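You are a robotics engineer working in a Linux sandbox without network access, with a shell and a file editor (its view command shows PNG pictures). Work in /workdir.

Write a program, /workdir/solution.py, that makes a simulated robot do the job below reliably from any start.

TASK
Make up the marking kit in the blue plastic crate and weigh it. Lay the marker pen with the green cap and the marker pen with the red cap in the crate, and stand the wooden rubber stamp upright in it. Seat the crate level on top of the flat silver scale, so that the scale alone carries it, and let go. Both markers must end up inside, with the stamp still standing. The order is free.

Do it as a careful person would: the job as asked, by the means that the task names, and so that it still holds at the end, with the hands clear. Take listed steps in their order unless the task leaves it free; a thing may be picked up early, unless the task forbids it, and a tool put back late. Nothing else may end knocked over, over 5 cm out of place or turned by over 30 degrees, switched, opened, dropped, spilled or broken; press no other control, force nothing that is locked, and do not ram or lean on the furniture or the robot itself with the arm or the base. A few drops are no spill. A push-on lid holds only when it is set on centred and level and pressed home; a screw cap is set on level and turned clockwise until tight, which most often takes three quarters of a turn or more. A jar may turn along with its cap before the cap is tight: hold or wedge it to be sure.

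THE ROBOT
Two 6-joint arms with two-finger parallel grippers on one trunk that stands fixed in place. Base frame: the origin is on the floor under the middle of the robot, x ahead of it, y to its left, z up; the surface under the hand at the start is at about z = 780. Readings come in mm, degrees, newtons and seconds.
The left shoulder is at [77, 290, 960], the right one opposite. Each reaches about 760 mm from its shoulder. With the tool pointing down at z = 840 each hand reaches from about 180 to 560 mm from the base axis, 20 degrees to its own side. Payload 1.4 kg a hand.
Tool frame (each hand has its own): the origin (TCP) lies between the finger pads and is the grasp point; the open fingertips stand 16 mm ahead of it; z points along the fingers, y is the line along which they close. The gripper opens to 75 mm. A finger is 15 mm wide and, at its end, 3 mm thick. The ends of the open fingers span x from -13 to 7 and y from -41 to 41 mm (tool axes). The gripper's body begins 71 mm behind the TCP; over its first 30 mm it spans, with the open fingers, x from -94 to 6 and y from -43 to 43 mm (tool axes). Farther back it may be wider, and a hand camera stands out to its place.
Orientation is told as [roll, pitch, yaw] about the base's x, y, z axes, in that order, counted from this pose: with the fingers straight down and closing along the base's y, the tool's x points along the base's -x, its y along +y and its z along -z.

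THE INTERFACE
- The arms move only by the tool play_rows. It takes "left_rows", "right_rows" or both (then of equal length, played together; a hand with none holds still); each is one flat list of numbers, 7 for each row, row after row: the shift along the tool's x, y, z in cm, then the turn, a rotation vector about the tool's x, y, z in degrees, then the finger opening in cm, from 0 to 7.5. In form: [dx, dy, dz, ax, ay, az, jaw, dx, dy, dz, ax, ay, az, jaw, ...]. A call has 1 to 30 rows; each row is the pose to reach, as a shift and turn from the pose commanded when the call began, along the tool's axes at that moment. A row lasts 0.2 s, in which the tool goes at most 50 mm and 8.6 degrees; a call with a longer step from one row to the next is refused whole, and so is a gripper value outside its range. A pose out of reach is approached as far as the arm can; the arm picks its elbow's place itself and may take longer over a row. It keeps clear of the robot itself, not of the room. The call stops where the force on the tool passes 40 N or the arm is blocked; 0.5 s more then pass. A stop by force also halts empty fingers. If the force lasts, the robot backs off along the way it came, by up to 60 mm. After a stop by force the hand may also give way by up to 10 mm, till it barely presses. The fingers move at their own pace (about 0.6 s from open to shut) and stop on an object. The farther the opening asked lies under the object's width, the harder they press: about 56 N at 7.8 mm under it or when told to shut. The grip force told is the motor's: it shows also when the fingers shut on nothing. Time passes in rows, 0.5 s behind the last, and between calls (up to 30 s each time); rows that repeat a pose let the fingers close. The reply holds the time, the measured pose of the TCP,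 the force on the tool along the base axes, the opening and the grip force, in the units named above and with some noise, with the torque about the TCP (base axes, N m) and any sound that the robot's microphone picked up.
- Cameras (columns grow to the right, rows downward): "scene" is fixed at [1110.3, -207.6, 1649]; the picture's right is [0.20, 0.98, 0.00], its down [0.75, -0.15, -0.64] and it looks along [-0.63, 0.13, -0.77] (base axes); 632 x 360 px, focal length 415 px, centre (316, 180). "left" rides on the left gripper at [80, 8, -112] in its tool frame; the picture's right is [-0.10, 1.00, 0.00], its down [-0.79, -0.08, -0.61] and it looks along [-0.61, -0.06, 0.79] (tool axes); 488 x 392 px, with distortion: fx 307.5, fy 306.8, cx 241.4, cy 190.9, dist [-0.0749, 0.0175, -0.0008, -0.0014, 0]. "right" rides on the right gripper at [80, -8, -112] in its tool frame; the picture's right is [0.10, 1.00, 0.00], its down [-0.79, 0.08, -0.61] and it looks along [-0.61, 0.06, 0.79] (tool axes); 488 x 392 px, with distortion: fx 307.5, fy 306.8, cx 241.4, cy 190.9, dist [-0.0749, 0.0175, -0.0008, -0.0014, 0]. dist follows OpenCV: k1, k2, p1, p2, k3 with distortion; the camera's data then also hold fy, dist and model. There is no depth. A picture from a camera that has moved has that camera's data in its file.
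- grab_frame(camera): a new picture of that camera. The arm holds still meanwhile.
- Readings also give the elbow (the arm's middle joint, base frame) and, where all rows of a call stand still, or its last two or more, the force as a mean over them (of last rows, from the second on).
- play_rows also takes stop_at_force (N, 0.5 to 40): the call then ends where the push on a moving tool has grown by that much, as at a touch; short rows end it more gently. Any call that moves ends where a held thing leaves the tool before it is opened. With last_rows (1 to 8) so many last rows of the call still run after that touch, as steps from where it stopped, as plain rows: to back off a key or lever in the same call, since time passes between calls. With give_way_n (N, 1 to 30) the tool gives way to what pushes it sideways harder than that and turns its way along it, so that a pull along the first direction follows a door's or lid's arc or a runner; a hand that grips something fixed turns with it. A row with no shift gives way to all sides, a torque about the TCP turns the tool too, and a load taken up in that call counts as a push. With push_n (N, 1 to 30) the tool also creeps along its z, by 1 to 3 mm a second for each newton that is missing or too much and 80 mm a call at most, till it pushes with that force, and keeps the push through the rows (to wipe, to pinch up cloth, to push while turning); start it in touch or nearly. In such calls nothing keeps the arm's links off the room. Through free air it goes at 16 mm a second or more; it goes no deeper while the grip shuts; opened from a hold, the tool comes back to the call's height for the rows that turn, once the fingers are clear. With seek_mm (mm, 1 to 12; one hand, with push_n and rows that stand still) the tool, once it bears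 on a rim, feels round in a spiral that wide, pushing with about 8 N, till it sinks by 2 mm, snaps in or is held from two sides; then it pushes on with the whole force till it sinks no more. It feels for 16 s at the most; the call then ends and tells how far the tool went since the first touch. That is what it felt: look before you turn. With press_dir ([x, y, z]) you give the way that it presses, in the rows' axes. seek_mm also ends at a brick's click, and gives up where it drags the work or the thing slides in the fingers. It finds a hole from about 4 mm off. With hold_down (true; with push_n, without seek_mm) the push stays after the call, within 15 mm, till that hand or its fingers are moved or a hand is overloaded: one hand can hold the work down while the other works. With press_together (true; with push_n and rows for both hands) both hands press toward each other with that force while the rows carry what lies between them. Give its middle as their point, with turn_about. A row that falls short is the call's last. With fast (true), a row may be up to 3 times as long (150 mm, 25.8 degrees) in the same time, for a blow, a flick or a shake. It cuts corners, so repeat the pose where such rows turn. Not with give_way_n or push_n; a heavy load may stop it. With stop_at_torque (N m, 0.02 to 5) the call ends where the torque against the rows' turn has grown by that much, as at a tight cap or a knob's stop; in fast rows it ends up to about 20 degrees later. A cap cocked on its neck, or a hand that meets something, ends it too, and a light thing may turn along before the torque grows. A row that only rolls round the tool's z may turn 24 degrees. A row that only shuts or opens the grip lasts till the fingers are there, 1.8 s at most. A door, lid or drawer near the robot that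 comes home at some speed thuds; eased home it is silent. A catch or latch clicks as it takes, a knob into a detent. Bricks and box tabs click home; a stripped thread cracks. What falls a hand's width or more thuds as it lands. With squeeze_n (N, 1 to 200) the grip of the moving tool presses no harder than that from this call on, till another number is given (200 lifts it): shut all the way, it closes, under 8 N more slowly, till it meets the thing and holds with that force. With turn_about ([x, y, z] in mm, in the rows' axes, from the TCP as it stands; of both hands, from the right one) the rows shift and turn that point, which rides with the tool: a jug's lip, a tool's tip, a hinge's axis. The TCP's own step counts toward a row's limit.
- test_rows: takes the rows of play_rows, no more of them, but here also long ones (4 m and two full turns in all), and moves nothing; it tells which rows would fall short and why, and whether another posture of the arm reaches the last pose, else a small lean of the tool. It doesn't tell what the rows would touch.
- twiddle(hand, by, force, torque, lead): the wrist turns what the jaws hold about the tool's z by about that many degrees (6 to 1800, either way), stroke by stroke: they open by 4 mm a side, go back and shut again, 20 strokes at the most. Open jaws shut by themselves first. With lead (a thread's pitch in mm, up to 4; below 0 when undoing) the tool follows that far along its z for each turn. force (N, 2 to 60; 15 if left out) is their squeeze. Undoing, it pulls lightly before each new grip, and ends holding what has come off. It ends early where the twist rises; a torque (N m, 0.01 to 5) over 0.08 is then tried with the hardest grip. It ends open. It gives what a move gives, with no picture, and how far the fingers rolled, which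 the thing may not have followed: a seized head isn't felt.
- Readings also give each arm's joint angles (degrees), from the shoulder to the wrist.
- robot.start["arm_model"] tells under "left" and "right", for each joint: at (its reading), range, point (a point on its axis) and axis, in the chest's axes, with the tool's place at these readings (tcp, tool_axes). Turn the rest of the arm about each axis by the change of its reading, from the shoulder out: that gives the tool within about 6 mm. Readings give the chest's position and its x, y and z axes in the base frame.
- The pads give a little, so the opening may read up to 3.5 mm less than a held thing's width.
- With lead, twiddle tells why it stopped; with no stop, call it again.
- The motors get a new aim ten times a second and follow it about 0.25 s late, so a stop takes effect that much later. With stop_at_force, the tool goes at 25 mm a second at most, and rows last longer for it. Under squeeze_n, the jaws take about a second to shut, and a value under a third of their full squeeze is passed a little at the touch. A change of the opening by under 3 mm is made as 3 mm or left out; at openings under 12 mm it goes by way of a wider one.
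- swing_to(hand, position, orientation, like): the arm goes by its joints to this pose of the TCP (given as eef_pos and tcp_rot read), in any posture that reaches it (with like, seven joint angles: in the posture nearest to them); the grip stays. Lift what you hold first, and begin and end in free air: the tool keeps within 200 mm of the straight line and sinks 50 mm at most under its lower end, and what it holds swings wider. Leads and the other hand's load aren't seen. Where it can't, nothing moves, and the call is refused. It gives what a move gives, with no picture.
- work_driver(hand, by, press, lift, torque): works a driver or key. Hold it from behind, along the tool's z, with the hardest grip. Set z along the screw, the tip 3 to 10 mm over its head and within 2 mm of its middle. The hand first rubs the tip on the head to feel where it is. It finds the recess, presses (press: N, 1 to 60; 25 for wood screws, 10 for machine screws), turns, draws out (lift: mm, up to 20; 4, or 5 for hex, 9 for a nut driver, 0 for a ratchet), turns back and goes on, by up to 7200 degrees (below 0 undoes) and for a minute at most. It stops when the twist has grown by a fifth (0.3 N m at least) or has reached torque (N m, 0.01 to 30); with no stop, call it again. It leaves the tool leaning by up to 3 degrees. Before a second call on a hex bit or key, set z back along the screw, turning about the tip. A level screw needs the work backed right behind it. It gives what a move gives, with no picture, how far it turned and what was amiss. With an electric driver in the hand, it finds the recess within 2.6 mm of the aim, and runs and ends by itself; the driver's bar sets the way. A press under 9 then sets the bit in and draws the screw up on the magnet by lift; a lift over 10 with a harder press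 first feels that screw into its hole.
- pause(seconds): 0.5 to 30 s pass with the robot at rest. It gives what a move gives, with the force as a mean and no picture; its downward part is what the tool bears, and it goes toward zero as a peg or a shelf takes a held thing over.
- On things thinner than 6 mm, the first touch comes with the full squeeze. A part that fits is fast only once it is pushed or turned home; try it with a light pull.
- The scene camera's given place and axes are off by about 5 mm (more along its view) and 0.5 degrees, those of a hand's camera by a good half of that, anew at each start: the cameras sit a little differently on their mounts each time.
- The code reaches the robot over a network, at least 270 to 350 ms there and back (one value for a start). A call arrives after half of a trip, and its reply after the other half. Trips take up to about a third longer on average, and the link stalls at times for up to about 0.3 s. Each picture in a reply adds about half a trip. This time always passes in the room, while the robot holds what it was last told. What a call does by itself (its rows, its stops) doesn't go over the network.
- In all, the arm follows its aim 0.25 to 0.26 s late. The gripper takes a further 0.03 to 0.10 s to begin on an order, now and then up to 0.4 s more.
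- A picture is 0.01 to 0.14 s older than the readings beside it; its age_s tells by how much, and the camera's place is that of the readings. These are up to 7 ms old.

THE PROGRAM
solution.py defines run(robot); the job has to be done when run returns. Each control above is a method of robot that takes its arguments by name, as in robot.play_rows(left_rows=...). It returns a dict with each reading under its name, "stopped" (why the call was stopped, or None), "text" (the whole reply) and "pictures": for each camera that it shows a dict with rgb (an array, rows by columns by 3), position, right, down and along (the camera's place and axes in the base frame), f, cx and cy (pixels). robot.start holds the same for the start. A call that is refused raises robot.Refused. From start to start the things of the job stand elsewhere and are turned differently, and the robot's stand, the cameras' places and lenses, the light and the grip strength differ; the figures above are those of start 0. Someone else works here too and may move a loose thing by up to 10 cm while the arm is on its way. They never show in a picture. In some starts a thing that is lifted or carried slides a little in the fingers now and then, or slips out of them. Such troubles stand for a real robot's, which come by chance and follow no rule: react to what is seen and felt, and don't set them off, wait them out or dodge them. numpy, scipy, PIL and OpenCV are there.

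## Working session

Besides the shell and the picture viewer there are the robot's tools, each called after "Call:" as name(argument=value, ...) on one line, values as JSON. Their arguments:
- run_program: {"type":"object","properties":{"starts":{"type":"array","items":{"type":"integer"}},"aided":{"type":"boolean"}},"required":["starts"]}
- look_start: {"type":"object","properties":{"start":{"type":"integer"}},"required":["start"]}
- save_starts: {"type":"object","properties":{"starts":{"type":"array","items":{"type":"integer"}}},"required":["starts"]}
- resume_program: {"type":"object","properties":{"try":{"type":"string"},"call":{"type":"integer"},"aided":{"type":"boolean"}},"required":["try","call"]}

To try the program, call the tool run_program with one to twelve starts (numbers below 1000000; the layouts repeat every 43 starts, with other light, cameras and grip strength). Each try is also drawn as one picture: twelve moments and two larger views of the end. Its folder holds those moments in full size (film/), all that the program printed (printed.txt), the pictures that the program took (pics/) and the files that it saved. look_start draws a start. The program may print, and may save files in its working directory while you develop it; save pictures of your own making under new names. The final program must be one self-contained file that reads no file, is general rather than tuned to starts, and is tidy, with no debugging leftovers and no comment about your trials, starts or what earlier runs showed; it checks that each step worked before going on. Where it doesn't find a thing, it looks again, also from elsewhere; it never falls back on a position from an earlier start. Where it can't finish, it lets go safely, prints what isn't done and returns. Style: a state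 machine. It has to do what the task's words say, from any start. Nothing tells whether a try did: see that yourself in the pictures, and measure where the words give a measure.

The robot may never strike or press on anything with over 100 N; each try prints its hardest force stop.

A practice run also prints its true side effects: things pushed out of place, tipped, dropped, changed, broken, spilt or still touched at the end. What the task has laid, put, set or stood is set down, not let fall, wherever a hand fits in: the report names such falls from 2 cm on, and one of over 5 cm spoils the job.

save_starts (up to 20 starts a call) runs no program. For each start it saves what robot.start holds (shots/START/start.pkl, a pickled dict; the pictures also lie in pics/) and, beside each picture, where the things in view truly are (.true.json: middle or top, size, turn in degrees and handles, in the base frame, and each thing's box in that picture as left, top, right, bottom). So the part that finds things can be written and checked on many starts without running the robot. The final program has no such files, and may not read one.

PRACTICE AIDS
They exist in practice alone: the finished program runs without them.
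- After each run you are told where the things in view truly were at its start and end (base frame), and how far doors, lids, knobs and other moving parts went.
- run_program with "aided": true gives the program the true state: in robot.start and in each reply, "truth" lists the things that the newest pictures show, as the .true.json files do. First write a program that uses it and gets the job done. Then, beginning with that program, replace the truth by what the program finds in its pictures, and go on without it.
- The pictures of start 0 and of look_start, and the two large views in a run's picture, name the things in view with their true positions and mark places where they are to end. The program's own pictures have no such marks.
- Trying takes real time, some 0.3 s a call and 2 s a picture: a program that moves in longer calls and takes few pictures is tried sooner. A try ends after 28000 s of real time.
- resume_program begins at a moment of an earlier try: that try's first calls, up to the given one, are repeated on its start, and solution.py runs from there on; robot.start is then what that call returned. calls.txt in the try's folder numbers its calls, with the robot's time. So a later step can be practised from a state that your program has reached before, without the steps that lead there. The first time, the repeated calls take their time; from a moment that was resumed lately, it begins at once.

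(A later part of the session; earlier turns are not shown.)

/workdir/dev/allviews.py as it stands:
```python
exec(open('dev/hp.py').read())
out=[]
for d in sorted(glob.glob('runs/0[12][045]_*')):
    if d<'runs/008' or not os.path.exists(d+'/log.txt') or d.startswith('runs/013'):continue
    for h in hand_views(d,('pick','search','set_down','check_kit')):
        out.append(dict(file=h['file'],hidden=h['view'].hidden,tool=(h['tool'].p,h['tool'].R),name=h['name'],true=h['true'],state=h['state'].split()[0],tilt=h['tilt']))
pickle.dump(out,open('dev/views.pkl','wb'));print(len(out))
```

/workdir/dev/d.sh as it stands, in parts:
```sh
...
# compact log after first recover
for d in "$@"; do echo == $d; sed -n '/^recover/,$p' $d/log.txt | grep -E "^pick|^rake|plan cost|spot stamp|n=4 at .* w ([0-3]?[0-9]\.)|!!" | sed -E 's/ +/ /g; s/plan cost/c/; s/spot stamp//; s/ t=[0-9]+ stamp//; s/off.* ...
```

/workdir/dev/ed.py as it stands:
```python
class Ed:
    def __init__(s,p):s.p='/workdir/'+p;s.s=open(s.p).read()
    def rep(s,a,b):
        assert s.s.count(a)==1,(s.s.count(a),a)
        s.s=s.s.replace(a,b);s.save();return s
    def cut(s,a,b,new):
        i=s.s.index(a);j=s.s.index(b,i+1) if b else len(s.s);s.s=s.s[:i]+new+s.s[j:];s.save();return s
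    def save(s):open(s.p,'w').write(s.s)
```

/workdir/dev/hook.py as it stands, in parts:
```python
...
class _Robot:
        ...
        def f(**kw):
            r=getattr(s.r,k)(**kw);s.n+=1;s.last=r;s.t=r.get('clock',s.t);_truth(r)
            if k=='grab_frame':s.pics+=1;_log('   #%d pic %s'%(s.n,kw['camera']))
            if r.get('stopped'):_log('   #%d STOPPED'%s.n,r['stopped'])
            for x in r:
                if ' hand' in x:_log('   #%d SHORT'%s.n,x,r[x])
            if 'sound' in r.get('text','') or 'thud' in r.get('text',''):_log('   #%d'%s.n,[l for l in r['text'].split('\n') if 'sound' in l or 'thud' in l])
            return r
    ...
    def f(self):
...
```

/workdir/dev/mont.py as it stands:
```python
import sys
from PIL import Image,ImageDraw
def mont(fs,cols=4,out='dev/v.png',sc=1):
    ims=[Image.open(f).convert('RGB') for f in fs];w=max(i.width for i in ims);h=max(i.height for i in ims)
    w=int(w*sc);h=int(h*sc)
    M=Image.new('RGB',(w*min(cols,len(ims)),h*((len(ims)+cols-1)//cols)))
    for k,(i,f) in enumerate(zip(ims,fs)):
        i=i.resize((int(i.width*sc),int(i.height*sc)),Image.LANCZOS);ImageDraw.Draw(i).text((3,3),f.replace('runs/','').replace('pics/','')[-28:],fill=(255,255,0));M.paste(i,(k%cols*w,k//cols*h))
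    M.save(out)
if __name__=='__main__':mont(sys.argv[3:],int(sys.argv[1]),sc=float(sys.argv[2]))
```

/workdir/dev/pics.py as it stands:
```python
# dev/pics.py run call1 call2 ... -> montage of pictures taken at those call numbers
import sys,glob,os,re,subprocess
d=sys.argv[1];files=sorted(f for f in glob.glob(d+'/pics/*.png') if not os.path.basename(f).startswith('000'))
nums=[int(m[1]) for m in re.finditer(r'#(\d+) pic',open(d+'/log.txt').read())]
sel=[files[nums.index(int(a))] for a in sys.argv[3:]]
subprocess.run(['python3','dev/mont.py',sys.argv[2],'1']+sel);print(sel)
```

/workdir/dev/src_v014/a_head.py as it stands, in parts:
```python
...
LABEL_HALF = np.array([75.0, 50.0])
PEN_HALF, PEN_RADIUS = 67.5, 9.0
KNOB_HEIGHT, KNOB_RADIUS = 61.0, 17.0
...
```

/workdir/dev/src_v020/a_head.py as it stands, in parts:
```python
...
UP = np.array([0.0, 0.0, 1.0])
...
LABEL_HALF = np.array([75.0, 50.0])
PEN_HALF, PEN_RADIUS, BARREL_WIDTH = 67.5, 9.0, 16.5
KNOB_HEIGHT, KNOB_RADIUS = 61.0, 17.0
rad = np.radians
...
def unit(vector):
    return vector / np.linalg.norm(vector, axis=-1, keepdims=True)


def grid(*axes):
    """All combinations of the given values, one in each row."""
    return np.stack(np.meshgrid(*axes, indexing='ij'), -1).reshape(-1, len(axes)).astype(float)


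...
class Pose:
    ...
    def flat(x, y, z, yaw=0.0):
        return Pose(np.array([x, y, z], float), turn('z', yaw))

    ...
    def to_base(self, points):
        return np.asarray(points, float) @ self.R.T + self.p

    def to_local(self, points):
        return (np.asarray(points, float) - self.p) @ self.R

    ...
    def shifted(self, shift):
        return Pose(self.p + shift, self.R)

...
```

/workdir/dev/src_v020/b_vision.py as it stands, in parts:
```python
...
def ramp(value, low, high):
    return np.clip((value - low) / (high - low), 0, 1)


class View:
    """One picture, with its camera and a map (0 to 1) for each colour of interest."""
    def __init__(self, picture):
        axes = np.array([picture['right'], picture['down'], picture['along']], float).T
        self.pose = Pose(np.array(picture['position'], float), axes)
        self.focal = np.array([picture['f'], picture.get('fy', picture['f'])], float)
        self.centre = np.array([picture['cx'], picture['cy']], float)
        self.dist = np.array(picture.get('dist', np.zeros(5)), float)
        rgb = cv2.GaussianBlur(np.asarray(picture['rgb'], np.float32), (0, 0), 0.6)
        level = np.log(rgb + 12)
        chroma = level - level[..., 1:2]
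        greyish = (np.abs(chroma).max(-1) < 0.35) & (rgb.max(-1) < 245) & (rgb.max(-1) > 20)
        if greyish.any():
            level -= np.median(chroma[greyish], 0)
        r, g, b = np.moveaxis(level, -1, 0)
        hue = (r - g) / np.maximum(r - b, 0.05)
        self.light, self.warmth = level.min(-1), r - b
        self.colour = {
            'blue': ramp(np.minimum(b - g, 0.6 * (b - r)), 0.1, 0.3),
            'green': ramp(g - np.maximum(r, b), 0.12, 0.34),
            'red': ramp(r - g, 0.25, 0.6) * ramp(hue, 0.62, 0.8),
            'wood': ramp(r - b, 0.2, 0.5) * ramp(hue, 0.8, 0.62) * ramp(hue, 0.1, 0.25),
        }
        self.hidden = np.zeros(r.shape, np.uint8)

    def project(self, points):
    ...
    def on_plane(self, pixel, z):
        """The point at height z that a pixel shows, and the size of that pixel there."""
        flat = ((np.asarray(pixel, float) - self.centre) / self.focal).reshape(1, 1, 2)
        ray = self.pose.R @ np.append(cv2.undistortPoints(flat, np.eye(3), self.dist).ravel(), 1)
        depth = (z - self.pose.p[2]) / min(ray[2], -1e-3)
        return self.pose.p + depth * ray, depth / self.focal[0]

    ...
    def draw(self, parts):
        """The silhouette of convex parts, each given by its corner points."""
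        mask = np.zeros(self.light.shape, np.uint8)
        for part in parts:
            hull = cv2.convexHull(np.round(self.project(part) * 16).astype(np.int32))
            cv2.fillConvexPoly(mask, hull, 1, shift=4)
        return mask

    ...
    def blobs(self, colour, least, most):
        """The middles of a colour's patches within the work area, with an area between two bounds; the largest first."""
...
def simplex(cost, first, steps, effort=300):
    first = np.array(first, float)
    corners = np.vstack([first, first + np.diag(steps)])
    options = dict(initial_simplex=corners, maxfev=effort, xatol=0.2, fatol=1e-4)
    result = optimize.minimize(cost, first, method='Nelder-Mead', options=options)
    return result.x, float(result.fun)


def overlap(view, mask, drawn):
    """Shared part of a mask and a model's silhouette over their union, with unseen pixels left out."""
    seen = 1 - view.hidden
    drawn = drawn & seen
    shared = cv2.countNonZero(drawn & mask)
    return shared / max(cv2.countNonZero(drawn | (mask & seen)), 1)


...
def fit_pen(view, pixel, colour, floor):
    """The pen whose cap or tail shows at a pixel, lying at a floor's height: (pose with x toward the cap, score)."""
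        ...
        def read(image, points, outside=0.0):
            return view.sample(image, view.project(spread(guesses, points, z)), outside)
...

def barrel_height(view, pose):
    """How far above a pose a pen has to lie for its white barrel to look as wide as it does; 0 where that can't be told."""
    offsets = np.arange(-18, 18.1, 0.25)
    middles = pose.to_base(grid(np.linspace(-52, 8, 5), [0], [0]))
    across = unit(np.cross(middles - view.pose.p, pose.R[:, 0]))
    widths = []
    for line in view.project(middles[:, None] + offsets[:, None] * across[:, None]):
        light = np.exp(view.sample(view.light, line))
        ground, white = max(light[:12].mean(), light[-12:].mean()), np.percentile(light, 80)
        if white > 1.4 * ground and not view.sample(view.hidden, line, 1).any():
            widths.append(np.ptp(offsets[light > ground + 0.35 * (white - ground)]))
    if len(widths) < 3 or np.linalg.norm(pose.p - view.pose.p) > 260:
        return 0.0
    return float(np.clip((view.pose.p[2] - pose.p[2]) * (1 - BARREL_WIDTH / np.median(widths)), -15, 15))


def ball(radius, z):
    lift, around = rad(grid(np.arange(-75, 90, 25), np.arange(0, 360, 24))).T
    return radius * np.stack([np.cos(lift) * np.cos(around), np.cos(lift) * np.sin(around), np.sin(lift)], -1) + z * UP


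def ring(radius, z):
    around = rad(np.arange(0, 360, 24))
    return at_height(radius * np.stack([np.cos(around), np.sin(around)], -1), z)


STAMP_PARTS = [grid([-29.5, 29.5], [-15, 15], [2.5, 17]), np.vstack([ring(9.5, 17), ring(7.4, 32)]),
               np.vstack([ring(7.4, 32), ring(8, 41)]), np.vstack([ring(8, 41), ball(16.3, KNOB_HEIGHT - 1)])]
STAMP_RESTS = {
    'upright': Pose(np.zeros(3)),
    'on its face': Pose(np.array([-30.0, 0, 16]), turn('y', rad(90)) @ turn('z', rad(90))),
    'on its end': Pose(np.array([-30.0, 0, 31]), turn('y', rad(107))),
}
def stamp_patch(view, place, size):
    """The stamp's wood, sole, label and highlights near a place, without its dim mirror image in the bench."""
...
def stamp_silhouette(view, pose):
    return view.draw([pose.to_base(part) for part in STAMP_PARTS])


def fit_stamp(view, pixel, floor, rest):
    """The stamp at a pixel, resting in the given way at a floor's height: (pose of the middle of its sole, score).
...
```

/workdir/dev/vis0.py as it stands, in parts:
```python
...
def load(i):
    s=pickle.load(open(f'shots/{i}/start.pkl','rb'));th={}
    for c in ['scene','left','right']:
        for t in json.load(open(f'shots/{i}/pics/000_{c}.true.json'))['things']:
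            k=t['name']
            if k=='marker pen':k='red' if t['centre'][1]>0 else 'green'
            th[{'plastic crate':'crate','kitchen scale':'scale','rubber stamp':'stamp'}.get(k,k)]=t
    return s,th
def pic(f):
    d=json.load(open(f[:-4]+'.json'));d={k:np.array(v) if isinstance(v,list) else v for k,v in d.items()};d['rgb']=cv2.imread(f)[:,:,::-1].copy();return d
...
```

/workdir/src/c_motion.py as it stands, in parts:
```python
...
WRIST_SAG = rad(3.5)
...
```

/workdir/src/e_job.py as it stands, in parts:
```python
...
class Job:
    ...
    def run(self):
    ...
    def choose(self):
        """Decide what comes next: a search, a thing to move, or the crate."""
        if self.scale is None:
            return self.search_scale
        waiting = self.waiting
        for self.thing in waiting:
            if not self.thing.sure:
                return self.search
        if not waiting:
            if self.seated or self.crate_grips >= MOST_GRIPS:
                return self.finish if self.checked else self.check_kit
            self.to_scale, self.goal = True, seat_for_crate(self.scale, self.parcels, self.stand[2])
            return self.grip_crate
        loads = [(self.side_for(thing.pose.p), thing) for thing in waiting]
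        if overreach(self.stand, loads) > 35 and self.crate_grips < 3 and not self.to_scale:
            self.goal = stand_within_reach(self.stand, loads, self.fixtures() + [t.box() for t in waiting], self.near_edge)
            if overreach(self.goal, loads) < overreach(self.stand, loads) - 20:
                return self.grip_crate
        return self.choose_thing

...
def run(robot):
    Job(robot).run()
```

```bash
cd /workdir; for s in 28 7; do echo == $s; awk '/^(pick|rake).*(red|stamp)/{n++} n>=1' runs/021_start$s/log.txt | grep -E "^(pick|rake|search)|spot |plan cost|!!|STOP|n=4 at.*w [01]\." | awk '/^(pick|rake|search)/{t=$4} !/spot/||$2==t' | head -26 | cut -c1-100 | sed -E 's/ t=[0-9]+//; s/^ +//; s/up 1.0 //; s/tilt 0$//; s/into=True tool//; s/spot (red|stamp)//; s/ off.*//; s/Setback.*did not get/MISS/' | tr '\n' ';'; echo; done
```

```text
== 28
pick #47 red;plan cost 9.0 tilt 40  [705 343 793] l sq40; 0.79 [715 346 789] yaw -133 err [-16 -11] -1 | true [731 357 789] ; 0.73 [715 345 789] yaw -136 err [-16 -12] -4 | true [731 357 789] ;#61 l n=4 at [698 331 792];!! MISS the red marker (0 mm)'); 0.98 [754 334 789] yaw -128 err [-4 0] 2 | true [758 334 788] tilt 145;pick #66 red;plan cost 15.0 tilt 46  [731 320 793] l sq40; 0.77 [734 324 789] yaw -132 err [-24 -10] -2 | true [758 334 788] tilt 145; 0.72 [705 320 789] yaw -128 err [-53 -14] 2 | true [758 334 788] tilt 145;pick #71 red;plan cost 8.9 tilt 40  [700 318 793] l sq40; 0.78 [734 326 789] yaw -133 err [-24 -8] -3 | true [758 334 788] tilt 145;pick #75 red;plan cost 10.3 tilt 46  [728 324 793] l sq40; 0.76 [733 325 789] yaw -132 err [-25 -9] -2 | true [758 334 788] tilt 145; 0.72 [713 323 789] yaw -127 err [-45 -11] 3 | true [758 334 788] tilt 145;#90 l n=4 at [710 321 788];!! MISS the red marker (0 mm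)'); 0.97 [754 334 789] yaw -128 err [-4 0] 2 | true [758 334 788] tilt 145;rake #96 red;#97 l n=4 at [209 427 1063];#104 l n=4 at [663 337 829]; 0.98 [638 335 789] yaw -127 err [-6 1] 0 | true [644 334 790] tilt 90;pick #107 red;
== 7
pick #51 stamp;plan cost 7.1 tilt 46  [434 168 794] l sq40; 0.78 [438 165 780] yaw 109 err [2 8] -14 | true [436 157 819] ; 0.63 [432 189 780] yaw 109 err [-4 32] -14 | true [436 157 819] ;#64 l n=4 at [438 188 802];!! MISS the stamp (1 mm)'); 0.00 | true [433 155 819] ;pick #70 stamp;plan cost 4.3 tilt 38  [430 195 795] l sq40; 0.80 [436 163 780] yaw 117 err [3 8] -6 | true [433 155 819] ; 0.84 [437 153 780] yaw 111 err [4 -2] -12 | true [433 155 819] ;plan cost 3.1 tilt 38 at [60 40 12];#87 STOPPED stopped in row 1 (left hand): the force on the tool passed its limit at 40 N (the rea; 0.94 [612 -17 792] yaw -2 IN err [1 -12] -2 | true [611 -5 831] ;rake #92 red;#93 l n=4 at [210 426 1063];#100 l n=4 at [671 204 853]; 0.84 [690 197 789] yaw -103 err [11 7] 2 | true [679 190 789] tilt 162;pick #104 red;plan cost 8.0 tilt 29 into=False tool [692 219 795] l sq40; 0.94 [681 177 789] yaw -112 err [2 -13] -6 | true [679 190 789] tilt 162; 0.91 [678 168 789] yaw -111 err [-1 -22] -6 | true [679 190 789] tilt 162;plan cost 0.3 tilt 7 at [-35 299 9]; 1.00 [484 250 789] yaw -16 err [10 2] -3 | true [474 248 789] tilt 179; 0.60 [491 250 789] yaw -14 err [17 2] -1 | true [474 248 789] tilt 179;pick #128 red;
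```

```bash
cd /workdir; for s in 3 7; do awk '/^rake.*red/{n++} n==1' runs/021_start$s/log.txt | head -10 | cut -c1-100 | tail -8; done; awk '/^pick.*red/{n++} n==1' runs/021_start5/log.txt | head -18 | grep -E "n=|miss" | cut -c1-90; python3 - <<'P'
exec(open('dev/vis0.py').read())
o=[]
for i in range(29):
    s,T=load(i);r=T['red'];c=np.array(r['centre'][:2])-[60,300];h=np.degrees(np.arctan2(c[1],c[0]))
    o.append((np.hypot(*c),i,abs((r['yaw']-h+90)%180-90),r['centre'][1]-T['crate']['centre'][1]-150))
print('; '.join('%d:r%d a%d gap%d'%(b,a,c,d) for a,b,c,d in sorted(o)[-15:]))
P
```

```text
   #72 l n=26 at [779 295 836] off [-2 2 6] [0 -0 0] F [-18 0 2] w 0.0
   #73 l n=6 at [791 294 799] off [2 1 13] [-0 -1 0] F [-5 -2 3] w 0.0
      nudge miss [4.3 -0.9 6.2]
   #74 l n=2 at [793 294 798] off [5 1 18] [-0 -2 0] F [-17 2 5] w 0.0
   #75 l n=2 at [794 294 799] off [1 0 4] [-0 -0 0] F [-8 -0 0] w 0.0
   #76 l n=22 at [665 291 792] off [2 -2 -3] [-0 -0 -0] F [8 -1 -3] w 0.0
   #77 l n=3 at [671 292 835] off [-4 0 -12] [-0 1 0] F [-5 -1 -0] w 0.0
survey #77 t=175 
   #95 l n=39 at [775 206 832] off [2 5 5] [0 -1 0] F [-17 1 2] w 0.0
   #96 l n=6 at [779 198 797] off [3 3 12] [0 -1 0] F [-10 1 3] w 0.0
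      nudge miss [1.2 -2.1 6.4]
   #97 l n=2 at [783 198 798] off [6 2 19] [-0 -2 0] F [12 -0 -1] w 0.0
   #98 l n=2 at [784 198 802] off [1 0 7] [0 -1 -0] F [-13 1 3] w 0.0
   #99 l n=22 at [664 202 810] off [11 4 15] [-1 -4 1] F [5 0 -2] w 0.0
   #100 l n=4 at [671 204 853] off [-3 2 -11] [0 1 0] F [0 -1 -2] w 0.0
survey #100 t=234 
   #123 l n=2 at [212 427 1063] off [1 1 1] [0 -0 0] F [-0 0 1] w 43.4
   #124 l n=23 at [618 245 847] off [-0 1 5] [0 -0 0] F [-9 -0 0] w 43.4
   #126 l n=4 at [642 232 817] off [-1 1 4] [1 -0 0] F [-6 -1 2] w 43.4
      nudge miss [-1.2 0.5 -1.4]
   #128 l n=2 at [659 222 808] off [1 2 6] [0 -1 -0] F [-10 0 0] w 43.4
      nudge miss [2.4 0.5 1.7]
   #129 l n=3 at [665 218 804] off [2 6 14] [-0 -1 0] F [-11 2 3] w 43.4
      nudge miss [0.5 3.9 8.6]
   #130 l n=2 at [665 218 804] off [2 6 20] [-0 -1 0] F [-8 2 4] w 43.4
   #131 l n=3 at [668 221 805] off [2 2 1] [-0 -1 0] F [-0 -1 1] w 43.4
   #132 l n=2 at [668 220 805] off [2 1 1] [-0 -0 0] F [1 -0 0] w 31.3
   #133 l n=2 at [669 220 803] off [2 1 7] [0 -0 0] F [-16 -0 2] w 31.3
1:r551 a21 gap57; 2:r553 a12 gap80; 19:r563 a11 gap40; 4:r575 a25 gap150; 25:r576 a1 gap51; 13:r590 a80 gap91; 27:r612 a53 gap89; 15:r632 a18 gap64; 10:r633 a28 gap83; 5:r645 a5 gap69; 12:r657 a9 gap79; 28:r673 a43 gap136; 16:r680 a8 gap64; 7:r691 a83 gap119; 3:r712 a79 gap159
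```

```bash
cd /workdir; grep -E "^(grip|pick|rake|set_down)|crate \[|goal|spot red|plan cost" runs/021_start5/log.txt | awk '/crate \[/{c=$0;next} {if(c)print c; c=""; print}' | head -32 | cut -c1-95 | sed -E 's/ t=[0-9]+//; s/^ +//; s/up 1.0 //; s/tilt 0$//; s/into=True tool//' | tr '\n' ';'; python3 dev/pics.py runs/021_start5 3 69 125 127 >/dev/null; python3 - <<'P'
import cv2
a=cv2.imread('/workdir/dev/v.png');print(a.shape);cv2.imwrite('/workdir/dev/v.png',cv2.resize(a,None,fx=.8,fy=.8,interpolation=cv2.INTER_AREA))
P
```

```text
crate [687.9 -19.3 -3.1 0.0] err [-5 1 0] -1.1 ;spot red 0.94 [700 194 789] yaw -13 err [2 -5] 1 | true [698 199 789] ;grip_crate #5 ;goal [538 1 -3 0];crate [538.4 1.0 -3.2 0.0] err [-7 3 0] -1.2 ;spot red 0.94 [700 194 789] yaw -13 err [2 -5] 1 | true [698 199 789] ;pick #26 green;plan cost 2.4 tilt 10  [459 -493 796] r sq40;pick #31 green;plan cost 0.9 tilt 10  [424 -519 796] r sq40;crate [538.4 1.0 -3.2 0.0] err [-7 3 0] -1.2 ;set_down #46 ;plan cost 0.7 tilt 12 at [-20 -20 21];crate [538.4 1.0 -3.2 0.0] err [-6 3 0] -1.2 ;spot red 0.94 [700 194 789] yaw -13 err [2 -5] 1 | true [698 199 789] ;pick #55 stamp;plan cost 9.3 tilt 15  [544 237 797] l sq40;crate [538.4 1.1 -3.2 0.0] err [-6 3 0] -1.2 ;spot red 0.94 [700 194 789] yaw -13 err [2 -5] 1 | true [698 199 789] ;grip_crate #77 ;goal [498 41 -3 0];crate [500.8 44.2 -5.0 0.0] err [-1 3 0] -1.0 ;spot red 0.94 [700 194 789] yaw -13 err [2 -5] 1 | true [698 199 789] ;pick #96 stamp;plan cost 10.3 tilt 40  [631 68 807] l sq40;pick #101 stamp;plan cost 4.3 tilt 38  [620 70 807] l sq40;set_down #114 ;plan cost 1.6 tilt 38 at [60 20 12];crate [502.3 42.0 -5.2 0.0] err [-2 2 0] -1.2 ;spot red 0.94 [700 194 789] yaw -13 err [2 -5] 1 | true [698 199 789] ;pick #122 red;(392, 1896, 3)
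```

View /workdir/dev/v.png

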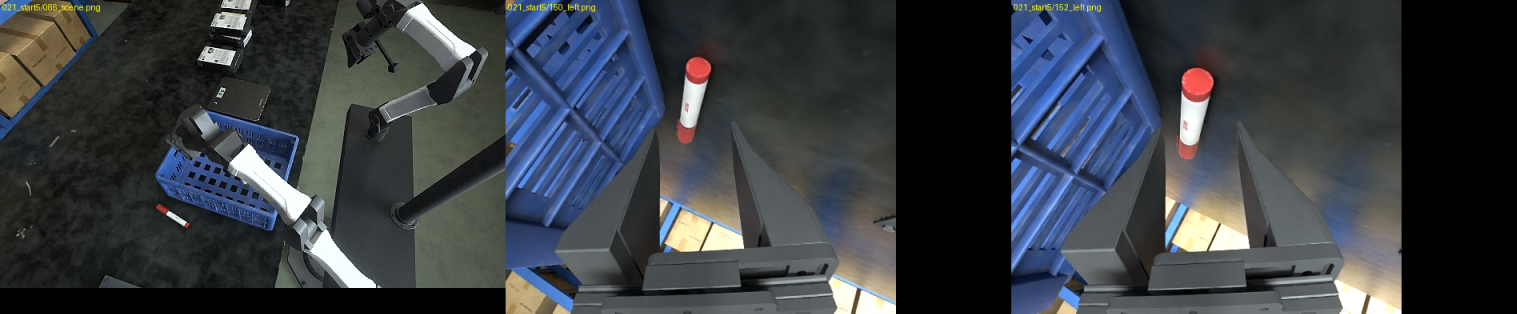

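```bash
cd /workdir; sed -i "s/runs\/0\[12\]\[045\]_\*/runs\/0[12][0145]_*/" dev/allviews.py; python3 dev/allviews.py; python3 - <<'P'
import sys;sys.path.insert(0,'dev')
from ed import Ed
Ed('src/a_head.py').rep('PEN_HALF, PEN_RADIUS, BARREL_WIDTH = 67.5, 9.0, 16.5','PEN_HALF, PEN_RADIUS = 67.5, 9.0')
e=Ed('src/b_vision.py')
e.rep("self.light, self.warmth = level.min(-1), r - b","self.light, self.peak, self.warmth = level.min(-1), level.max(-1), r - b")
e.cut('def barrel_height(','def ball(radius, z):','')
e.rep('''STAMP_PARTS = [''','''PEN_PARTS = [np.vstack([ring(radius, first), ring(radius, last)])[:, ::-1]
             for first, last, radius in ((-PEN_HALF, -60.5, 8.0), (-60.5, 17.5, 8.0), (17.5, PEN_HALF, 8.8))]


def refit_pen(view, guess, colour):
    """A better pose for a pen seen from near by, from the silhouettes of its tail, barrel and cap.

    Its size in the picture helps to tell its distance, which the camera's height alone tells badly at a slant.
    """
    near = (view.draw([guess.to_base(part * [1, 2, 2]) for part in PEN_PARTS]) > view.hidden)
    tinted = near & (view.colour[colour] > 0.5)
    if tinted.sum() < 30:
        return guess
    ground, white = np.exp(np.percentile(view.light[near], [30, 92]))
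    tint = view.colour[colour] * ramp(view.peak - np.percentile(view.peak[tinted], 85), -0.9, -0.5)
    barrel = ramp(np.exp(view.light), 0.85 * ground + 0.15 * white, 0.45 * ground + 0.55 * white) * (1 - tint)
    fits = [((2 * shown - 1) * (1 - view.hidden) / near.sum()).astype(np.float32) for shown in (tint, barrel, tint)]
    ray = unit(guess.p - view.pose.p)

    def pose(v):
        return (guess @ Pose.flat(v[0], v[1], 0, rad(v[2]))).shifted(v[3] * ray)

    def cost(v):
        pen, covered = pose(v), np.zeros_like(view.hidden)
        total = 0.004 * (v[3] * ray[2] / 10) ** 2
        eye = np.clip(pen.to_local(view.pose.p)[0], -61, 18)
        for i in np.argsort(np.abs(eye - np.array([-61, np.clip(eye, -60, 17), 18]))):
            drawn = view.draw([pen.to_base(PEN_PARTS[i])]) & ~covered
            total -= cv2.mean(fits[i], drawn)[0] * cv2.countNonZero(drawn)
            covered |= drawn
        return total

    firsts = [min(grid(np.arange(-45, 46, 15), [0], [yaw], [-20, 0, 20]), key=cost) for yaw in (0, 180)]
    fit, _ = min((simplex(cost, first, [10, 3, 4, 12], 120) for first in firsts), key=lambda fit: fit[1])
    fit, _ = simplex(cost, fit, [5, 1.5, 2, 8])
    return pose(fit)


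STAMP_PARTS = [''')
P
cat > dev/tw2.py <<'P'
exec(open('dev/hp.py').read())
import time,sys
V=pickle.load(open('dev/views.pkl','rb'))
rows=[];prev=None;G=[];t0=time.time()
for h in V:
    if h['name']=='stamp' or h['state']!='pick' or h['file'][5:8]<'015':prev=None;continue
    v=View(pic(h['file']));v.hidden=h['hidden'];floor=780 if h['true'][2]<795 else 792
    r=[(*fit_pen(v,px,h['name'],floor),px) for px in v.blobs(h['name'],20,2500)[:3]]
    if not r:prev=None;continue
    p,s,px=max(r,key=lambda f:f[1]);q=refit_pen(v,p,h['name']);dz=q.p[2]-p.p[2]
    ray=unit(p.p-v.pose.p);cur=(h,p,q,dz);ang=np.degrees(np.arccos(-ray[2]));G.append((ang,h['file'],h['name'],(p.p,p.R),(q.p,q.R),h['true']))
    if prev and prev[0]['name']==h['name'] and 20<np.linalg.norm(prev[0]['tool'][0]-h['tool'][0])<60 and prev[0]['file'][:16]==h['file'][:16] and np.linalg.norm(prev[0]['true']-h['true'])<3:
        rows.append((ang,np.linalg.norm((p.p-prev[1].p)[:2]),np.linalg.norm((q.p-prev[2].p)[:2]),prev[3],dz,np.linalg.norm((p.p-h['true'])[:2]),np.linalg.norm((q.p-h['true'])[:2])));prev=None
    else:prev=cur
pickle.dump(G,open('dev/G.pkl','wb'))
R=np.array(rows);np.set_printoptions(precision=1,suppress=True,linewidth=150);print(len(G),time.time()-t0)
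for a,b in((0,30),(30,45),(45,55),(55,90)):
    m=R[(R[:,0]>=a)&(R[:,0]<b)];print(a,len(m),'mean',m.mean(0)[1:],'max',m.max(0)[[1,2,5,6]],'sd dz',m[:,4].std().round(1),'diff',(m[:,3]-m[:,4]).std().round(1))
P
OMP_NUM_THREADS=1 python3 dev/tw2.py
```

```text
630
222 58.19202160835266
0 22 mean [2.8 4.4 0.2 1.1 6.8 7.9] max [ 5.8 45.1 13.9 49.9] sd dz 4.4 diff 2.9
30 21 mean [3.2 2.4 1.2 0.2 7.4 6.8] max [ 7.4  5.9 24.  17.8] sd dz 3.6 diff 2.3
45 11 mean [ 2.9  2.9 -4.4 -3.8  8.7  5.4] max [ 4.3 10.5 15.6 11.1] sd dz 4.9 diff 2.8
55 42 mean [10.3  5.1  0.1 -1.3 21.5  5.4] max [54.3 14.7 58.4 10.9] sd dz 12.6 diff 2.9
```

```bash
cd /workdir; cat > dev/tw3.py <<'P'
exec(open('dev/hp.py').read())
G=pickle.load(open('dev/G.pkl','rb'))
B=[g for g in G if (np.linalg.norm((g[4][0]-g[5])[:2])>18 or (g[3][1][:,0]@g[4][1][:,0]<0 and g[0]<55))]
print([(int(g[0]),g[1][5:].replace('/pics',''),int(np.linalg.norm((g[4][0]-g[5])[:2])),int(np.linalg.norm((g[3][0]-g[5])[:2]))) for g in B])
ims=[]
for g in B[:3]:
    v=View(pic(g[1]));im=cv2.imread(g[1]);q=Pose(*g[4])
    for part in PEN_PARTS:cv2.polylines(im,[cv2.convexHull(v.project(q.to_base(part)).round().astype(np.int32))],True,(0,255,255),1)
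    ims.append(im[:260,94:394])
f=[l for l in open('runs/021_start7/log.txt').read().split('pick #51')[1].split('\n') if 'pic left' in l][1];print(f)
import subprocess;subprocess.run(['python3','dev/pics.py','runs/021_start7','1',f.split()[0][1:]])
ims.append(cv2.imread('dev/v.png')[:260,94:394])
cv2.imwrite('dev/v.png',np.hstack(ims))
P
python3 dev/tw3.py
```

```text
['runs/021_start7/pics/071_left.png']
[(19, '015_start22/013_right.png', 49, 7), (57, '015_start9/057_left.png', 31, 15)]
   #56 pic left
```

View /workdir/dev/v.png

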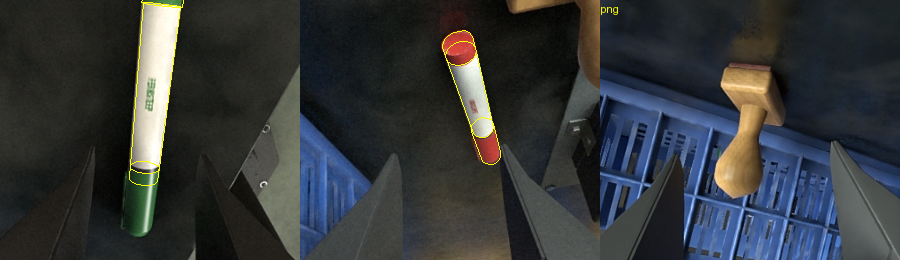

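```bash
cd /workdir; grep -B12 "#56 pic" runs/021_start7/log.txt | grep -E "crate \[" | tail -1;  cat > dev/t27.py <<'P'
exec(open('dev/hp.py').read())
V=pickle.load(open('dev/views.pkl','rb'))
h=[h for h in V if '021_start7/pics/071' in h['file']][0];v=View(pic(h['file']));v.hidden=h['hidden'];print(v.pose.p.round())
ims=[]
for px in v.blobs('wood',120,9000)[:2]:
    pl,sz=v.on_plane(px,815);print('  px',px.round(),pl.round(),[(f[0].p.round().tolist(),round(float(f[1]),2)) for f in (fit_stamp(v,px,780,k) for k in STAMP_RESTS)])
    ims.append(np.dstack([stamp_patch(v,pl,sz)*255,(v.colour['wood']*255).astype(np.uint8),stamp_silhouette(v,fit_stamp(v,px,780,'upright')[0])*255])[:260,94:394])
v=View(pic('runs/015_start22/pics/013_right.png'));ims.append(np.dstack([v.colour['green']*255,(v.peak-2.5)*80,0*v.peak]).astype(np.uint8)[:260,94:394])
print(v.peak[200,220:250:3].round(1),v.colour['green'][200,220:250:3].round(1),pic('runs/015_start22/pics/013_right.png')['rgb'][200,220:250:6].tolist())
cv2.imwrite('dev/v.png',np.hstack(ims))
P
python3 dev/t27.py
```

```text
[394. 345. 858.]
  px [244. 107.] [422. 228. 815.] [([435.0, 170.0, 780.0], 0.66), ([440.0, 151.0, 796.0], 0.35), ([440.0, 140.0, 811.0], 0.6)]
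[3.9 4.  4.1 4.2 4.5 4.7 4.8 5.3 5.3 4.8] [0.2 0.6 0.7 1.  1.  1.  1.  0.  0.  1. ] [[23, 37, 26], [23, 47, 29], [38, 75, 41], [63, 108, 65], [163, 192, 165]]
```

View /workdir/dev/v.png

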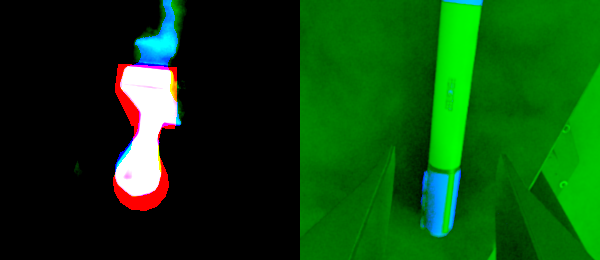

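```bash
cd /workdir; python3 - <<'P'
import sys;sys.path.insert(0,'dev')
from ed import Ed
e=Ed('src/b_vision.py')
e.rep("tint = view.colour[colour] * ramp(view.peak - np.percentile(view.peak[tinted], 85), -0.9, -0.5)","tint = view.colour[colour] * (0.45 + 0.55 * ramp(view.peak - np.percentile(view.peak[tinted], 80), -0.9, -0.5))")
P
cat > dev/ts.py <<'P'
exec(open('dev/hp.py').read())
import sys,time
V=pickle.load(open('dev/views.pkl','rb'))
W=float(sys.argv[1]);S=eval(sys.argv[2])
def fit2(view, pixel, floor, rest):
    place, size = view.on_plane(pixel, floor + (35 if rest == 'upright' else 16))
    mask, ray = stamp_patch(view, place, size), unit(place - view.pose.p)
    def pose(v):
        return Pose.flat(place[0] + v[0], place[1] + v[1], floor, rad(v[2])).shifted(v[3] * ray) @ STAMP_RESTS[rest]
    def cost(v):
        return W * (v[3] * ray[2] / 10) ** 2 - overlap(view, mask, stamp_silhouette(view, pose(v)))
    firsts = [min(grid([-12, 0, 12], [-12, 0, 12], [yaw], S), key=cost) for yaw in range(0, 180 if rest == 'upright' else 360, 30)]
    fit, _ = min((simplex(cost, first, [6, 6, 15, 15], 60) for first in sorted(firsts, key=cost)[:4]), key=lambda fit: fit[1])
    fit, value = simplex(cost, fit, [3, 3, 8, 10])
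    return pose(fit),-value
rows=[];prev=None;t0=time.time()
for h in V:
    if h['name']!='stamp' or h['tilt']!='0' or h['state']!='pick':prev=None;continue
    v=View(pic(h['file']));v.hidden=h['hidden'];floor=h['true'][2]-39
    b=v.blobs('wood',120,9000)
    if not b:prev=None;continue
    px=min(b,key=lambda p:np.linalg.norm(v.on_plane(p,floor+35)[0]-h['true']))
    q,s=fit2(v,px,floor,'upright');ang=np.degrees(np.arccos(-unit(h['true']-v.pose.p)[2]));cur=(h,q,q.p[2]-floor)
    if prev and 20<np.linalg.norm(prev[0]['tool'][0]-h['tool'][0])<80 and prev[0]['file'][:16]==h['file'][:16] and np.linalg.norm(prev[0]['true']-h['true'])<3:
        rows.append((ang,np.linalg.norm((q.p-prev[1].p)[:2]),np.linalg.norm((q.p-h['true'])[:2]),np.linalg.norm((prev[1].p-h['true'])[:2]),prev[2],cur[2],100*s));prev=None
    else:prev=cur
R=np.array(rows);np.set_printoptions(precision=1,suppress=True,linewidth=150);print(sys.argv[1:],round(time.time()-t0))
for a,b in((0,50),(50,65),(65,90)):
    m=R[(R[:,0]>=a)&(R[:,0]<b)];print(a,len(m),'mean',m.mean(0)[1:],'max',m.max(0)[1:4],'sd dz',m[:,5].std().round(1),'diff',(m[:,4]-m[:,5]).std().round(1),'minscore',m[:,6].min().round())
P
export OMP_NUM_THREADS=1; (python3 dev/ts.py 0.02 "[0]"; python3 dev/ts.py 0.003 "[0]")> /tmp/a & (python3 dev/ts.py 0.003 "[-30,0,40]"; python3 dev/tw2.py) > /tmp/b; wait; cat /tmp/a /tmp/b
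```

```text
['0.02', '[0]'] 19
0 19 mean [ 2.5  4.1  4.5 -0.8 -0.4 94.5] max [6.3 7.7 8.2] sd dz 3.5 diff 3.1 minscore 88.0
50 22 mean [ 2.7  5.5  6.4 -0.4 -1.5 94. ] max [ 7.4 12.  13.6] sd dz 2.6 diff 0.9 minscore 90.0
65 11 mean [ 6.2  7.5  5.8 -4.3 -3.3 84.1] max [16.4 13.1  8.8] sd dz 6.8 diff 2.1 minscore 66.0
['0.003', '[0]'] 19
0 19 mean [ 2.8  4.1  4.5 -1.1 -0.3 94.8] max [8.3 8.  9. ] sd dz 4.4 diff 4.0 minscore 88.0
50 22 mean [ 2.8  5.6  6.2 -0.4 -1.6 94.2] max [ 5.9 11.8 11.4] sd dz 2.8 diff 1.2 minscore 90.0
65 11 mean [ 6.9  9.   6.5 -5.1 -2.8 85.3] max [23.1 24.3 10.7] sd dz 9.4 diff 4.1 minscore 67.0
['0.003', '[-30,0,40]'] 22
0 19 mean [ 2.8  4.1  4.5 -1.1 -0.3 94.8] max [8.3 8.  9. ] sd dz 4.4 diff 4.0 minscore 88.0
50 22 mean [ 2.7  5.5  6.2 -0.4 -1.6 94.2] max [ 5.9 11.8 11.4] sd dz 2.9 diff 1.2 minscore 90.0
65 11 mean [ 8.7 11.   6.2 -4.9 -2.8 85.3] max [28.6 24.5  9.4] sd dz 9.4 diff 4.0 minscore 67.0
222 60.24248743057251
0 22 mean [2.8 4.4 0.5 1.3 6.8 8. ] max [ 5.8 43.9 13.9 49.9] sd dz 4.5 diff 2.5
30 21 mean [3.2 2.5 1.7 0.8 7.4 6.5] max [ 7.4  5.1 24.  16.2] sd dz 3.7 diff 1.9
45 11 mean [ 2.9  3.  -3.7 -4.2  8.7  5.3] max [ 4.3 10.5 15.6 10.6] sd dz 5.1 diff 2.4
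55 42 mean [10.3  5.3  1.2 -0.7 21.5  5.5] max [54.3 14.1 58.4 12.9] sd dz 12.7 diff 3.1
```

```bash
cd /workdir; cat > dev/ov.py <<'P'
exec(open('dev/hp.py').read())
V=pickle.load(open('dev/views.pkl','rb'));S=[]
for h in V:
    if h['name']!='stamp' or h['tilt']!='0' or h['state']!='pick':continue
    v=View(pic(h['file']));v.hidden=h['hidden'];floor=h['true'][2]-39
    if np.degrees(np.arccos(-unit(h['true']-v.pose.p)[2]))<64:continue
    b=v.blobs('wood',120,9000)
    if not b:continue
    px=min(b,key=lambda p:np.linalg.norm(v.on_plane(p,floor+35)[0]-h['true']))
    p,s=fit_stamp(v,px,floor,'upright');m=stamp_patch(v,*v.on_plane(px,floor+35));S.append((s,h['file'],m,px))
S.sort(key=lambda r:r[0]);print([round(float(s[0]),2) for s in S]);ims=[]
for s,f,m,px in S[:8]:
    im=cv2.imread(f);cv2.drawContours(im,cv2.findContours(m,cv2.RETR_LIST,cv2.CHAIN_APPROX_NONE)[0],-1,(0,255,0),1)
    cx,cy=px.astype(int);ims.append(np.pad(im,((120,120),(60,60),(0,0)))[cy:cy+240,cx:cx+120])
cv2.imwrite('dev/v.png',np.hstack(ims))
P
python3 dev/ov.py
```

```text
[0.5, 0.66, 0.76, 0.78, 0.83, 0.83, 0.83, 0.83, 0.83, 0.83, 0.83, 0.84, 0.84, 0.84, 0.84, 0.85, 0.85, 0.85, 0.9, 0.9, 0.9, 0.91, 0.91, 0.91, 0.93, 0.93, 0.93, 0.95]
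```

View /workdir/dev/v.png

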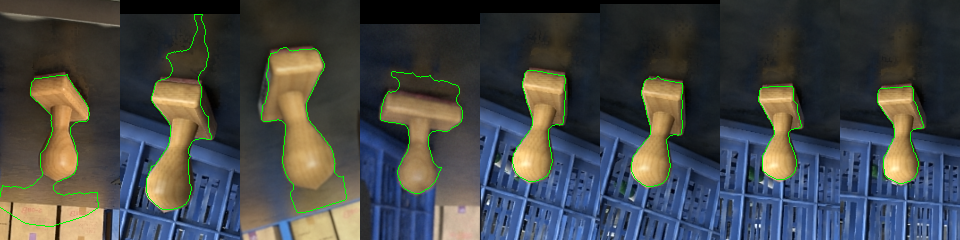

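```bash
cd /workdir; cat > dev/shape2.py <<'P'
exec(open('dev/hp.py').read())
V=pickle.load(open('dev/views.pkl','rb'));S=[]
def fit2(view, pixel, floor):
    place, size = view.on_plane(pixel, floor + 35)
    mask, ray = stamp_patch(view, place, size), unit(place - view.pose.p)
    def pose(v):return Pose.flat(place[0] + v[0], place[1] + v[1], floor, rad(v[2])).shifted(v[3] * ray)
    def cost(v):return .003 * (v[3] * ray[2] / 10) ** 2 - overlap(view, mask, stamp_silhouette(view, pose(v)))
    firsts = [min(grid([-12, 0, 12], [-12, 0, 12], [yaw], [0]), key=cost) for yaw in range(0, 180, 30)]
    fit, _ = min((simplex(cost, first, [6, 6, 15, 15], 60) for first in sorted(firsts, key=cost)[:4]), key=lambda fit: fit[1])
    fit, value = simplex(cost, fit, [3, 3, 8, 10])
    return pose(fit),-value,mask
for h in V:
    if h['name']!='stamp' or h['tilt']!='0' or h['state']!='pick':continue
    v=View(pic(h['file']));v.hidden=h['hidden'];floor=h['true'][2]-39;b=v.blobs('wood',120,9000)
    if b:S.append((v,min(b,key=lambda p:np.linalg.norm(v.on_plane(p,floor+35)[0]-h['true'])),floor,np.degrees(np.arccos(-unit(h['true']-v.pose.p)[2])),h))
S=[s for i,s in enumerate(S) if s[3]>64 or i%4==0]
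def parts(q):return [grid([-q[0],q[0]],[-q[1],q[1]],[q[2],q[3]]),np.vstack([ring(q[4],17),ring(q[5],32)]),np.vstack([ring(q[5],32),ring(q[6],41)]),np.vstack([ring(q[6],41),ring(q[7],54),ring(q[8],62),ring(q[9],70),ring(q[10],q[11])])]
q=np.array([29.5,15,2.5,17,9.5,7.4,8,15,16.3,13,3,77]);np.set_printoptions(precision=1,suppress=True,linewidth=150)
for it in range(3):
    F=[(s,*fit2(*s[:3])) for s in S];G=[f for f in F if f[2]>.8]
    print(np.mean([f[2] for f in G if f[0][3]>64]).round(3),np.mean([f[2] for f in G if f[0][3]<=64]).round(3),'err',np.mean([np.linalg.norm((f[1].p-f[0][4]['true'])[:2]) for f in G]).round(1),'dz',np.mean([f[1].p[2]-f[0][2] for f in G]).round(1),q)
    if it==2:break
    q,_=simplex(lambda q:-np.mean([overlap(f[0][0],f[3],f[0][0].draw([f[1].to_base(p) for p in parts(q)])) for f in G]),q,[1.5]*12,700);STAMP_PARTS=parts(q)
P
time OMP_NUM_THREADS=1 python3 dev/shape2.py
```

```text
0.882 0.947 err 6.2 dz -3.7 [29.5 15.   2.5 17.   9.5  7.4  8.  15.  16.3 13.   3.  77. ]
0.884 0.957 err 6.6 dz -3.2 [30.  14.6  2.7 16.5  9.6  7.2  9.2 14.7 15.7 13.8  3.6 76.4]
0.884 0.957 err 6.6 dz -3.2 [30.  14.6  2.7 16.5  9.6  7.2  9.2 14.7 15.7 13.8  3.6 76.4]
real	0m35.334s
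user	0m33.289s
sys	0m0.791s
```

```bash
cd /workdir; cat > dev/t.py <<'P'
exec(open('dev/hp.py').read())
G=pickle.load(open('dev/G.pkl','rb'));V={h['file']:h for h in pickle.load(open('dev/views.pkl','rb'))}
D={}
for ang,f,n,p,q,t in G:
    h=V[f];tilt=np.degrees(np.arccos(-h['tool'][1][2,2]))
    if tilt<20 or n!='red':continue
    tool=Pose(*h['tool']);sag=Rotation.from_rotvec(WRIST_SAG*np.cross(UP,tool.R[:,2])).as_matrix();w=tool.to_base(-200*UP)
    o=unit(tool.R[:,2]*[1,1,0]);e=q[0]-t;e2=w+sag@(q[0]-w)-t
    D.setdefault(f.split('/')[1].replace('_start','s')[1:],[]).append([tilt,e@o,e[2],e2@o,e2[2]])
M=np.array([np.median(v,0) for v in D.values()])
print('; '.join('%s t%d %d,%d'%(k,*np.median(v,0)[:3]) for k,v in D.items()));print(M.mean(0).round(1),M.std(0).round(1))
P
python3 dev/t.py
```

```text
15s11 t23 -2,1; 15s13 t21 1,-1; 15s15 t38 3,0; 15s16 t45 -4,12; 15s19 t25 1,-7; 15s23 t21 0,-5; 15s7 t29 7,6; 15s9 t31 -4,6; 20s13 t21 -2,0; 20s19 t27 0,-4; 20s2 t24 -3,0; 20s25 t31 0,7; 20s26 t27 3,5; 20s27 t36 2,-7; 20s28 t40 1,-15; 21s1 t27 0,-8; 21s10 t39 -9,6; 21s12 t45 -2,16; 21s27 t37 0,-5; 21s28 t27 -3,-12; 21s3 t41 0,7; 21s5 t41 -9,10; 21s7 t26 5,5
[31.9 -0.6  0.8 -7.6 -3.9] [7.8 4.  8.1 4.4 7.5]/workdir/dev/t.py:5: RuntimeWarning: invalid value encountered in arccos
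  h=V[f];tilt=np.degrees(np.arccos(-h['tool'][1][2,2]))
```

```bash
cd /workdir; cat > dev/t.py <<'P'
exec(open('dev/hp.py').read())
src=open('dev/shape2.py').read();exec(src[src.index('def fit2'):src.index('for h in V')])
V=pickle.load(open('dev/views.pkl','rb'));D={}
for h in V:
    if h['name']!='stamp' or h['tilt']!='0':continue
    tilt=np.degrees(np.arccos(min(1,-h['tool'][1][2,2])))
    if tilt<20:continue
    v=View(pic(h['file']));v.hidden=h['hidden'];floor=h['true'][2]-39;b=v.blobs('wood',120,9000)
    if not b:continue
    q,s,_=fit2(v,min(b,key=lambda p:np.linalg.norm(v.on_plane(p,floor+35)[0]-h['true'])),floor)
    if s<.8:continue
    tool=Pose(*h['tool']);sag=Rotation.from_rotvec(WRIST_SAG*np.cross(UP,tool.R[:,2])).as_matrix();w=tool.to_base(-200*UP)
    t=h['true']-39*UP;o=unit(tool.R[:,2]*[1,1,0]);e=q.p-t;e2=w+sag@(q.p-w)-t
    D.setdefault((h['state'],h['file'].split('/')[1]),[]).append([tilt,e@o,e[2],e2@o,e2[2]])
for st in('pick','set_down','check_kit'):
    M=np.array([np.median(v,0) for k,v in D.items() if k[0]==st])
    if len(M):print(st,len(M),M.mean(0).round(1),M.std(0).round(1))
P
OMP_NUM_THREADS=1 python3 dev/t.py; cat dev/droop.py | head -20
```

```text
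pick 27 [30.6  3.1 -2.5 -5.1 -7.5] [6.2 4.2 5.2 4.2 6.2]
set_down 24 [29.1  6.1 -0.6 -2.2 -5.2] [6.1 4.4 6.4 4.2 5. ]
check_kit 19 [ 29.6   3.   -8.4  -8.  -13.6] [4.6 7.4 6.7 6.7 7.7]
exec(open('dev/hp.py').read())
D=pickle.load(open('dev/hand.pkl','rb'))
R=[dict(r,run=d) for d in D for r in D[d] if r['state'] in('pick','search','set_down')]
def feats(side,q):
    # gravity levers about joints 2..5 by numeric derivative of heights of hand mass and forearm mass
    def H(q):
        p,a,(m,_)=forward(side,q);hand=p+a@[-35,0,-120];return np.array([hand[2],m[1][2],m[2][2]])
    J=np.array([(H(q+1e-4*e)-H(q-1e-4*e))/2e-4 for e in np.eye(6)])
    return J
for r in R:
    r['T']=Pose(*r['tool']);r['q']=inverse(r['side'],*r['tool'])[0];r['J']=feats(r['side'],r['q'])
def err(c,r):
    dq=-(r['J']@[1,c[4],0])*np.array([0,c[0],c[1],c[2],c[3],0])*1e-5
    p,a,_=forward(r['side'],r['q']+dq);C=Pose(p,a)@r['T'].inverse()
    cam=C.to_base(r['cam']);ray=C.R@(r['est']-r['cam'])
    e=cam+ray*(r['true'][2]-cam[2])/ray[2]
    return (e-r['true'])[:2],(p-r['T'].p),np.degrees(dq)
def res(c):return np.concatenate([err([*c,0.6],r)[0] for r in R])
print(len(R),'before',np.sqrt((res([0]*4)**2).mean()))
s=optimize.least_squares(res,[0,0,0,0],loss='soft_l1',f_scale=6);print(s.x,np.sqrt((res(s.x)**2).mean()))
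```

```bash
cd /workdir; grep -hE "fit_rim|plan_crate_grip" runs/0{14,15,20,21}_*/log.txt | tr -d '[]' | awk '/plan_crate/{t=$NF} /fit_rim/{printf "t%d:%d,%d,%d ", t,$3,$5,$6*10}'; echo; grep -h -A12 "fit_rim" runs/0{15,20,21}_*/log.txt | grep -E "n=4 .* w (9|1[0-9])\." | tr -d '[]' | awk '{printf "%d/%d ", $10,$NF}'
```

```text
t30:-3,-1,8 t25:-6,-1,8 t30:5,0,8 t25:-14,0,8 t55:3,0,6 t45:3,-3,8 t45:-12,3,8 t45:0,4,8 t30:0,3,8 t30:-6,5,8 t45:10,0,7 t30:-3,-2,8 t35:-4,0,8 t30:-1,1,7 t25:-1,-3,8 t30:5,0,8 t30:4,1,8 t30:5,0,8 t25:-8,3,8 t25:-7,5,8 t30:7,3,8 t45:7,2,8 t45:2,5,8 t45:9,0,7 t45:-11,3,5 t25:-6,-4,8 t30:-3,-3,8 t25:7,0,8 t30:-5,0,8 t35:-4,0,8 t45:6,1,7 t30:5,1,8 t30:5,1,8 t30:5,0,8 t45:11,1,7 t55:2,-1,6 t45:5,-3,8 t25:-8,0,8 t35:3,0,8 t30:2,0,8 t30:-8,-3,8 t35:-10,-2,8 t45:12,1,8 t30:13,0,8 t30:-3,-1,8 t25:-5,-2,8 t55:-34,-13,6 t55:-37,-13,6 t55:-35,-13,6 t55:-35,-13,6 t55:-34,-12,6 t55:-38,-13,6 t55:-35,-12,6 t55:-11,-6,6 t30:-6,0,8 t30:-8,-3,8 t35:-10,-2,8 t45:12,0,8 t30:11,-1,8 t25:7,2,8 t30:2,5,8 t45:-2,5,8 t25:-2,3,8 t30:-2,4,8 t30:-5,4,8 t30:-3,4,8 t30:-4,-1,8 t35:-3,0,8 
3/9 5/10 1/10 -1/10 -2/10 0/10 1/10 1/10 -2/10 4/10 0/10 4/10 7/10 9/10 4/10 4/10 0/10 5/10 1/10 1/10 5/10 9/10 11/10 2/9 4/9 4/10 4/10 2/10 3/10 6/10 3/10 3/10 10/10 3/9 4/10 4/10 3/10 6/10 1/9 1/10 2/9 2/10 2/10 0/9 0/10 4/10 4/10 
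```

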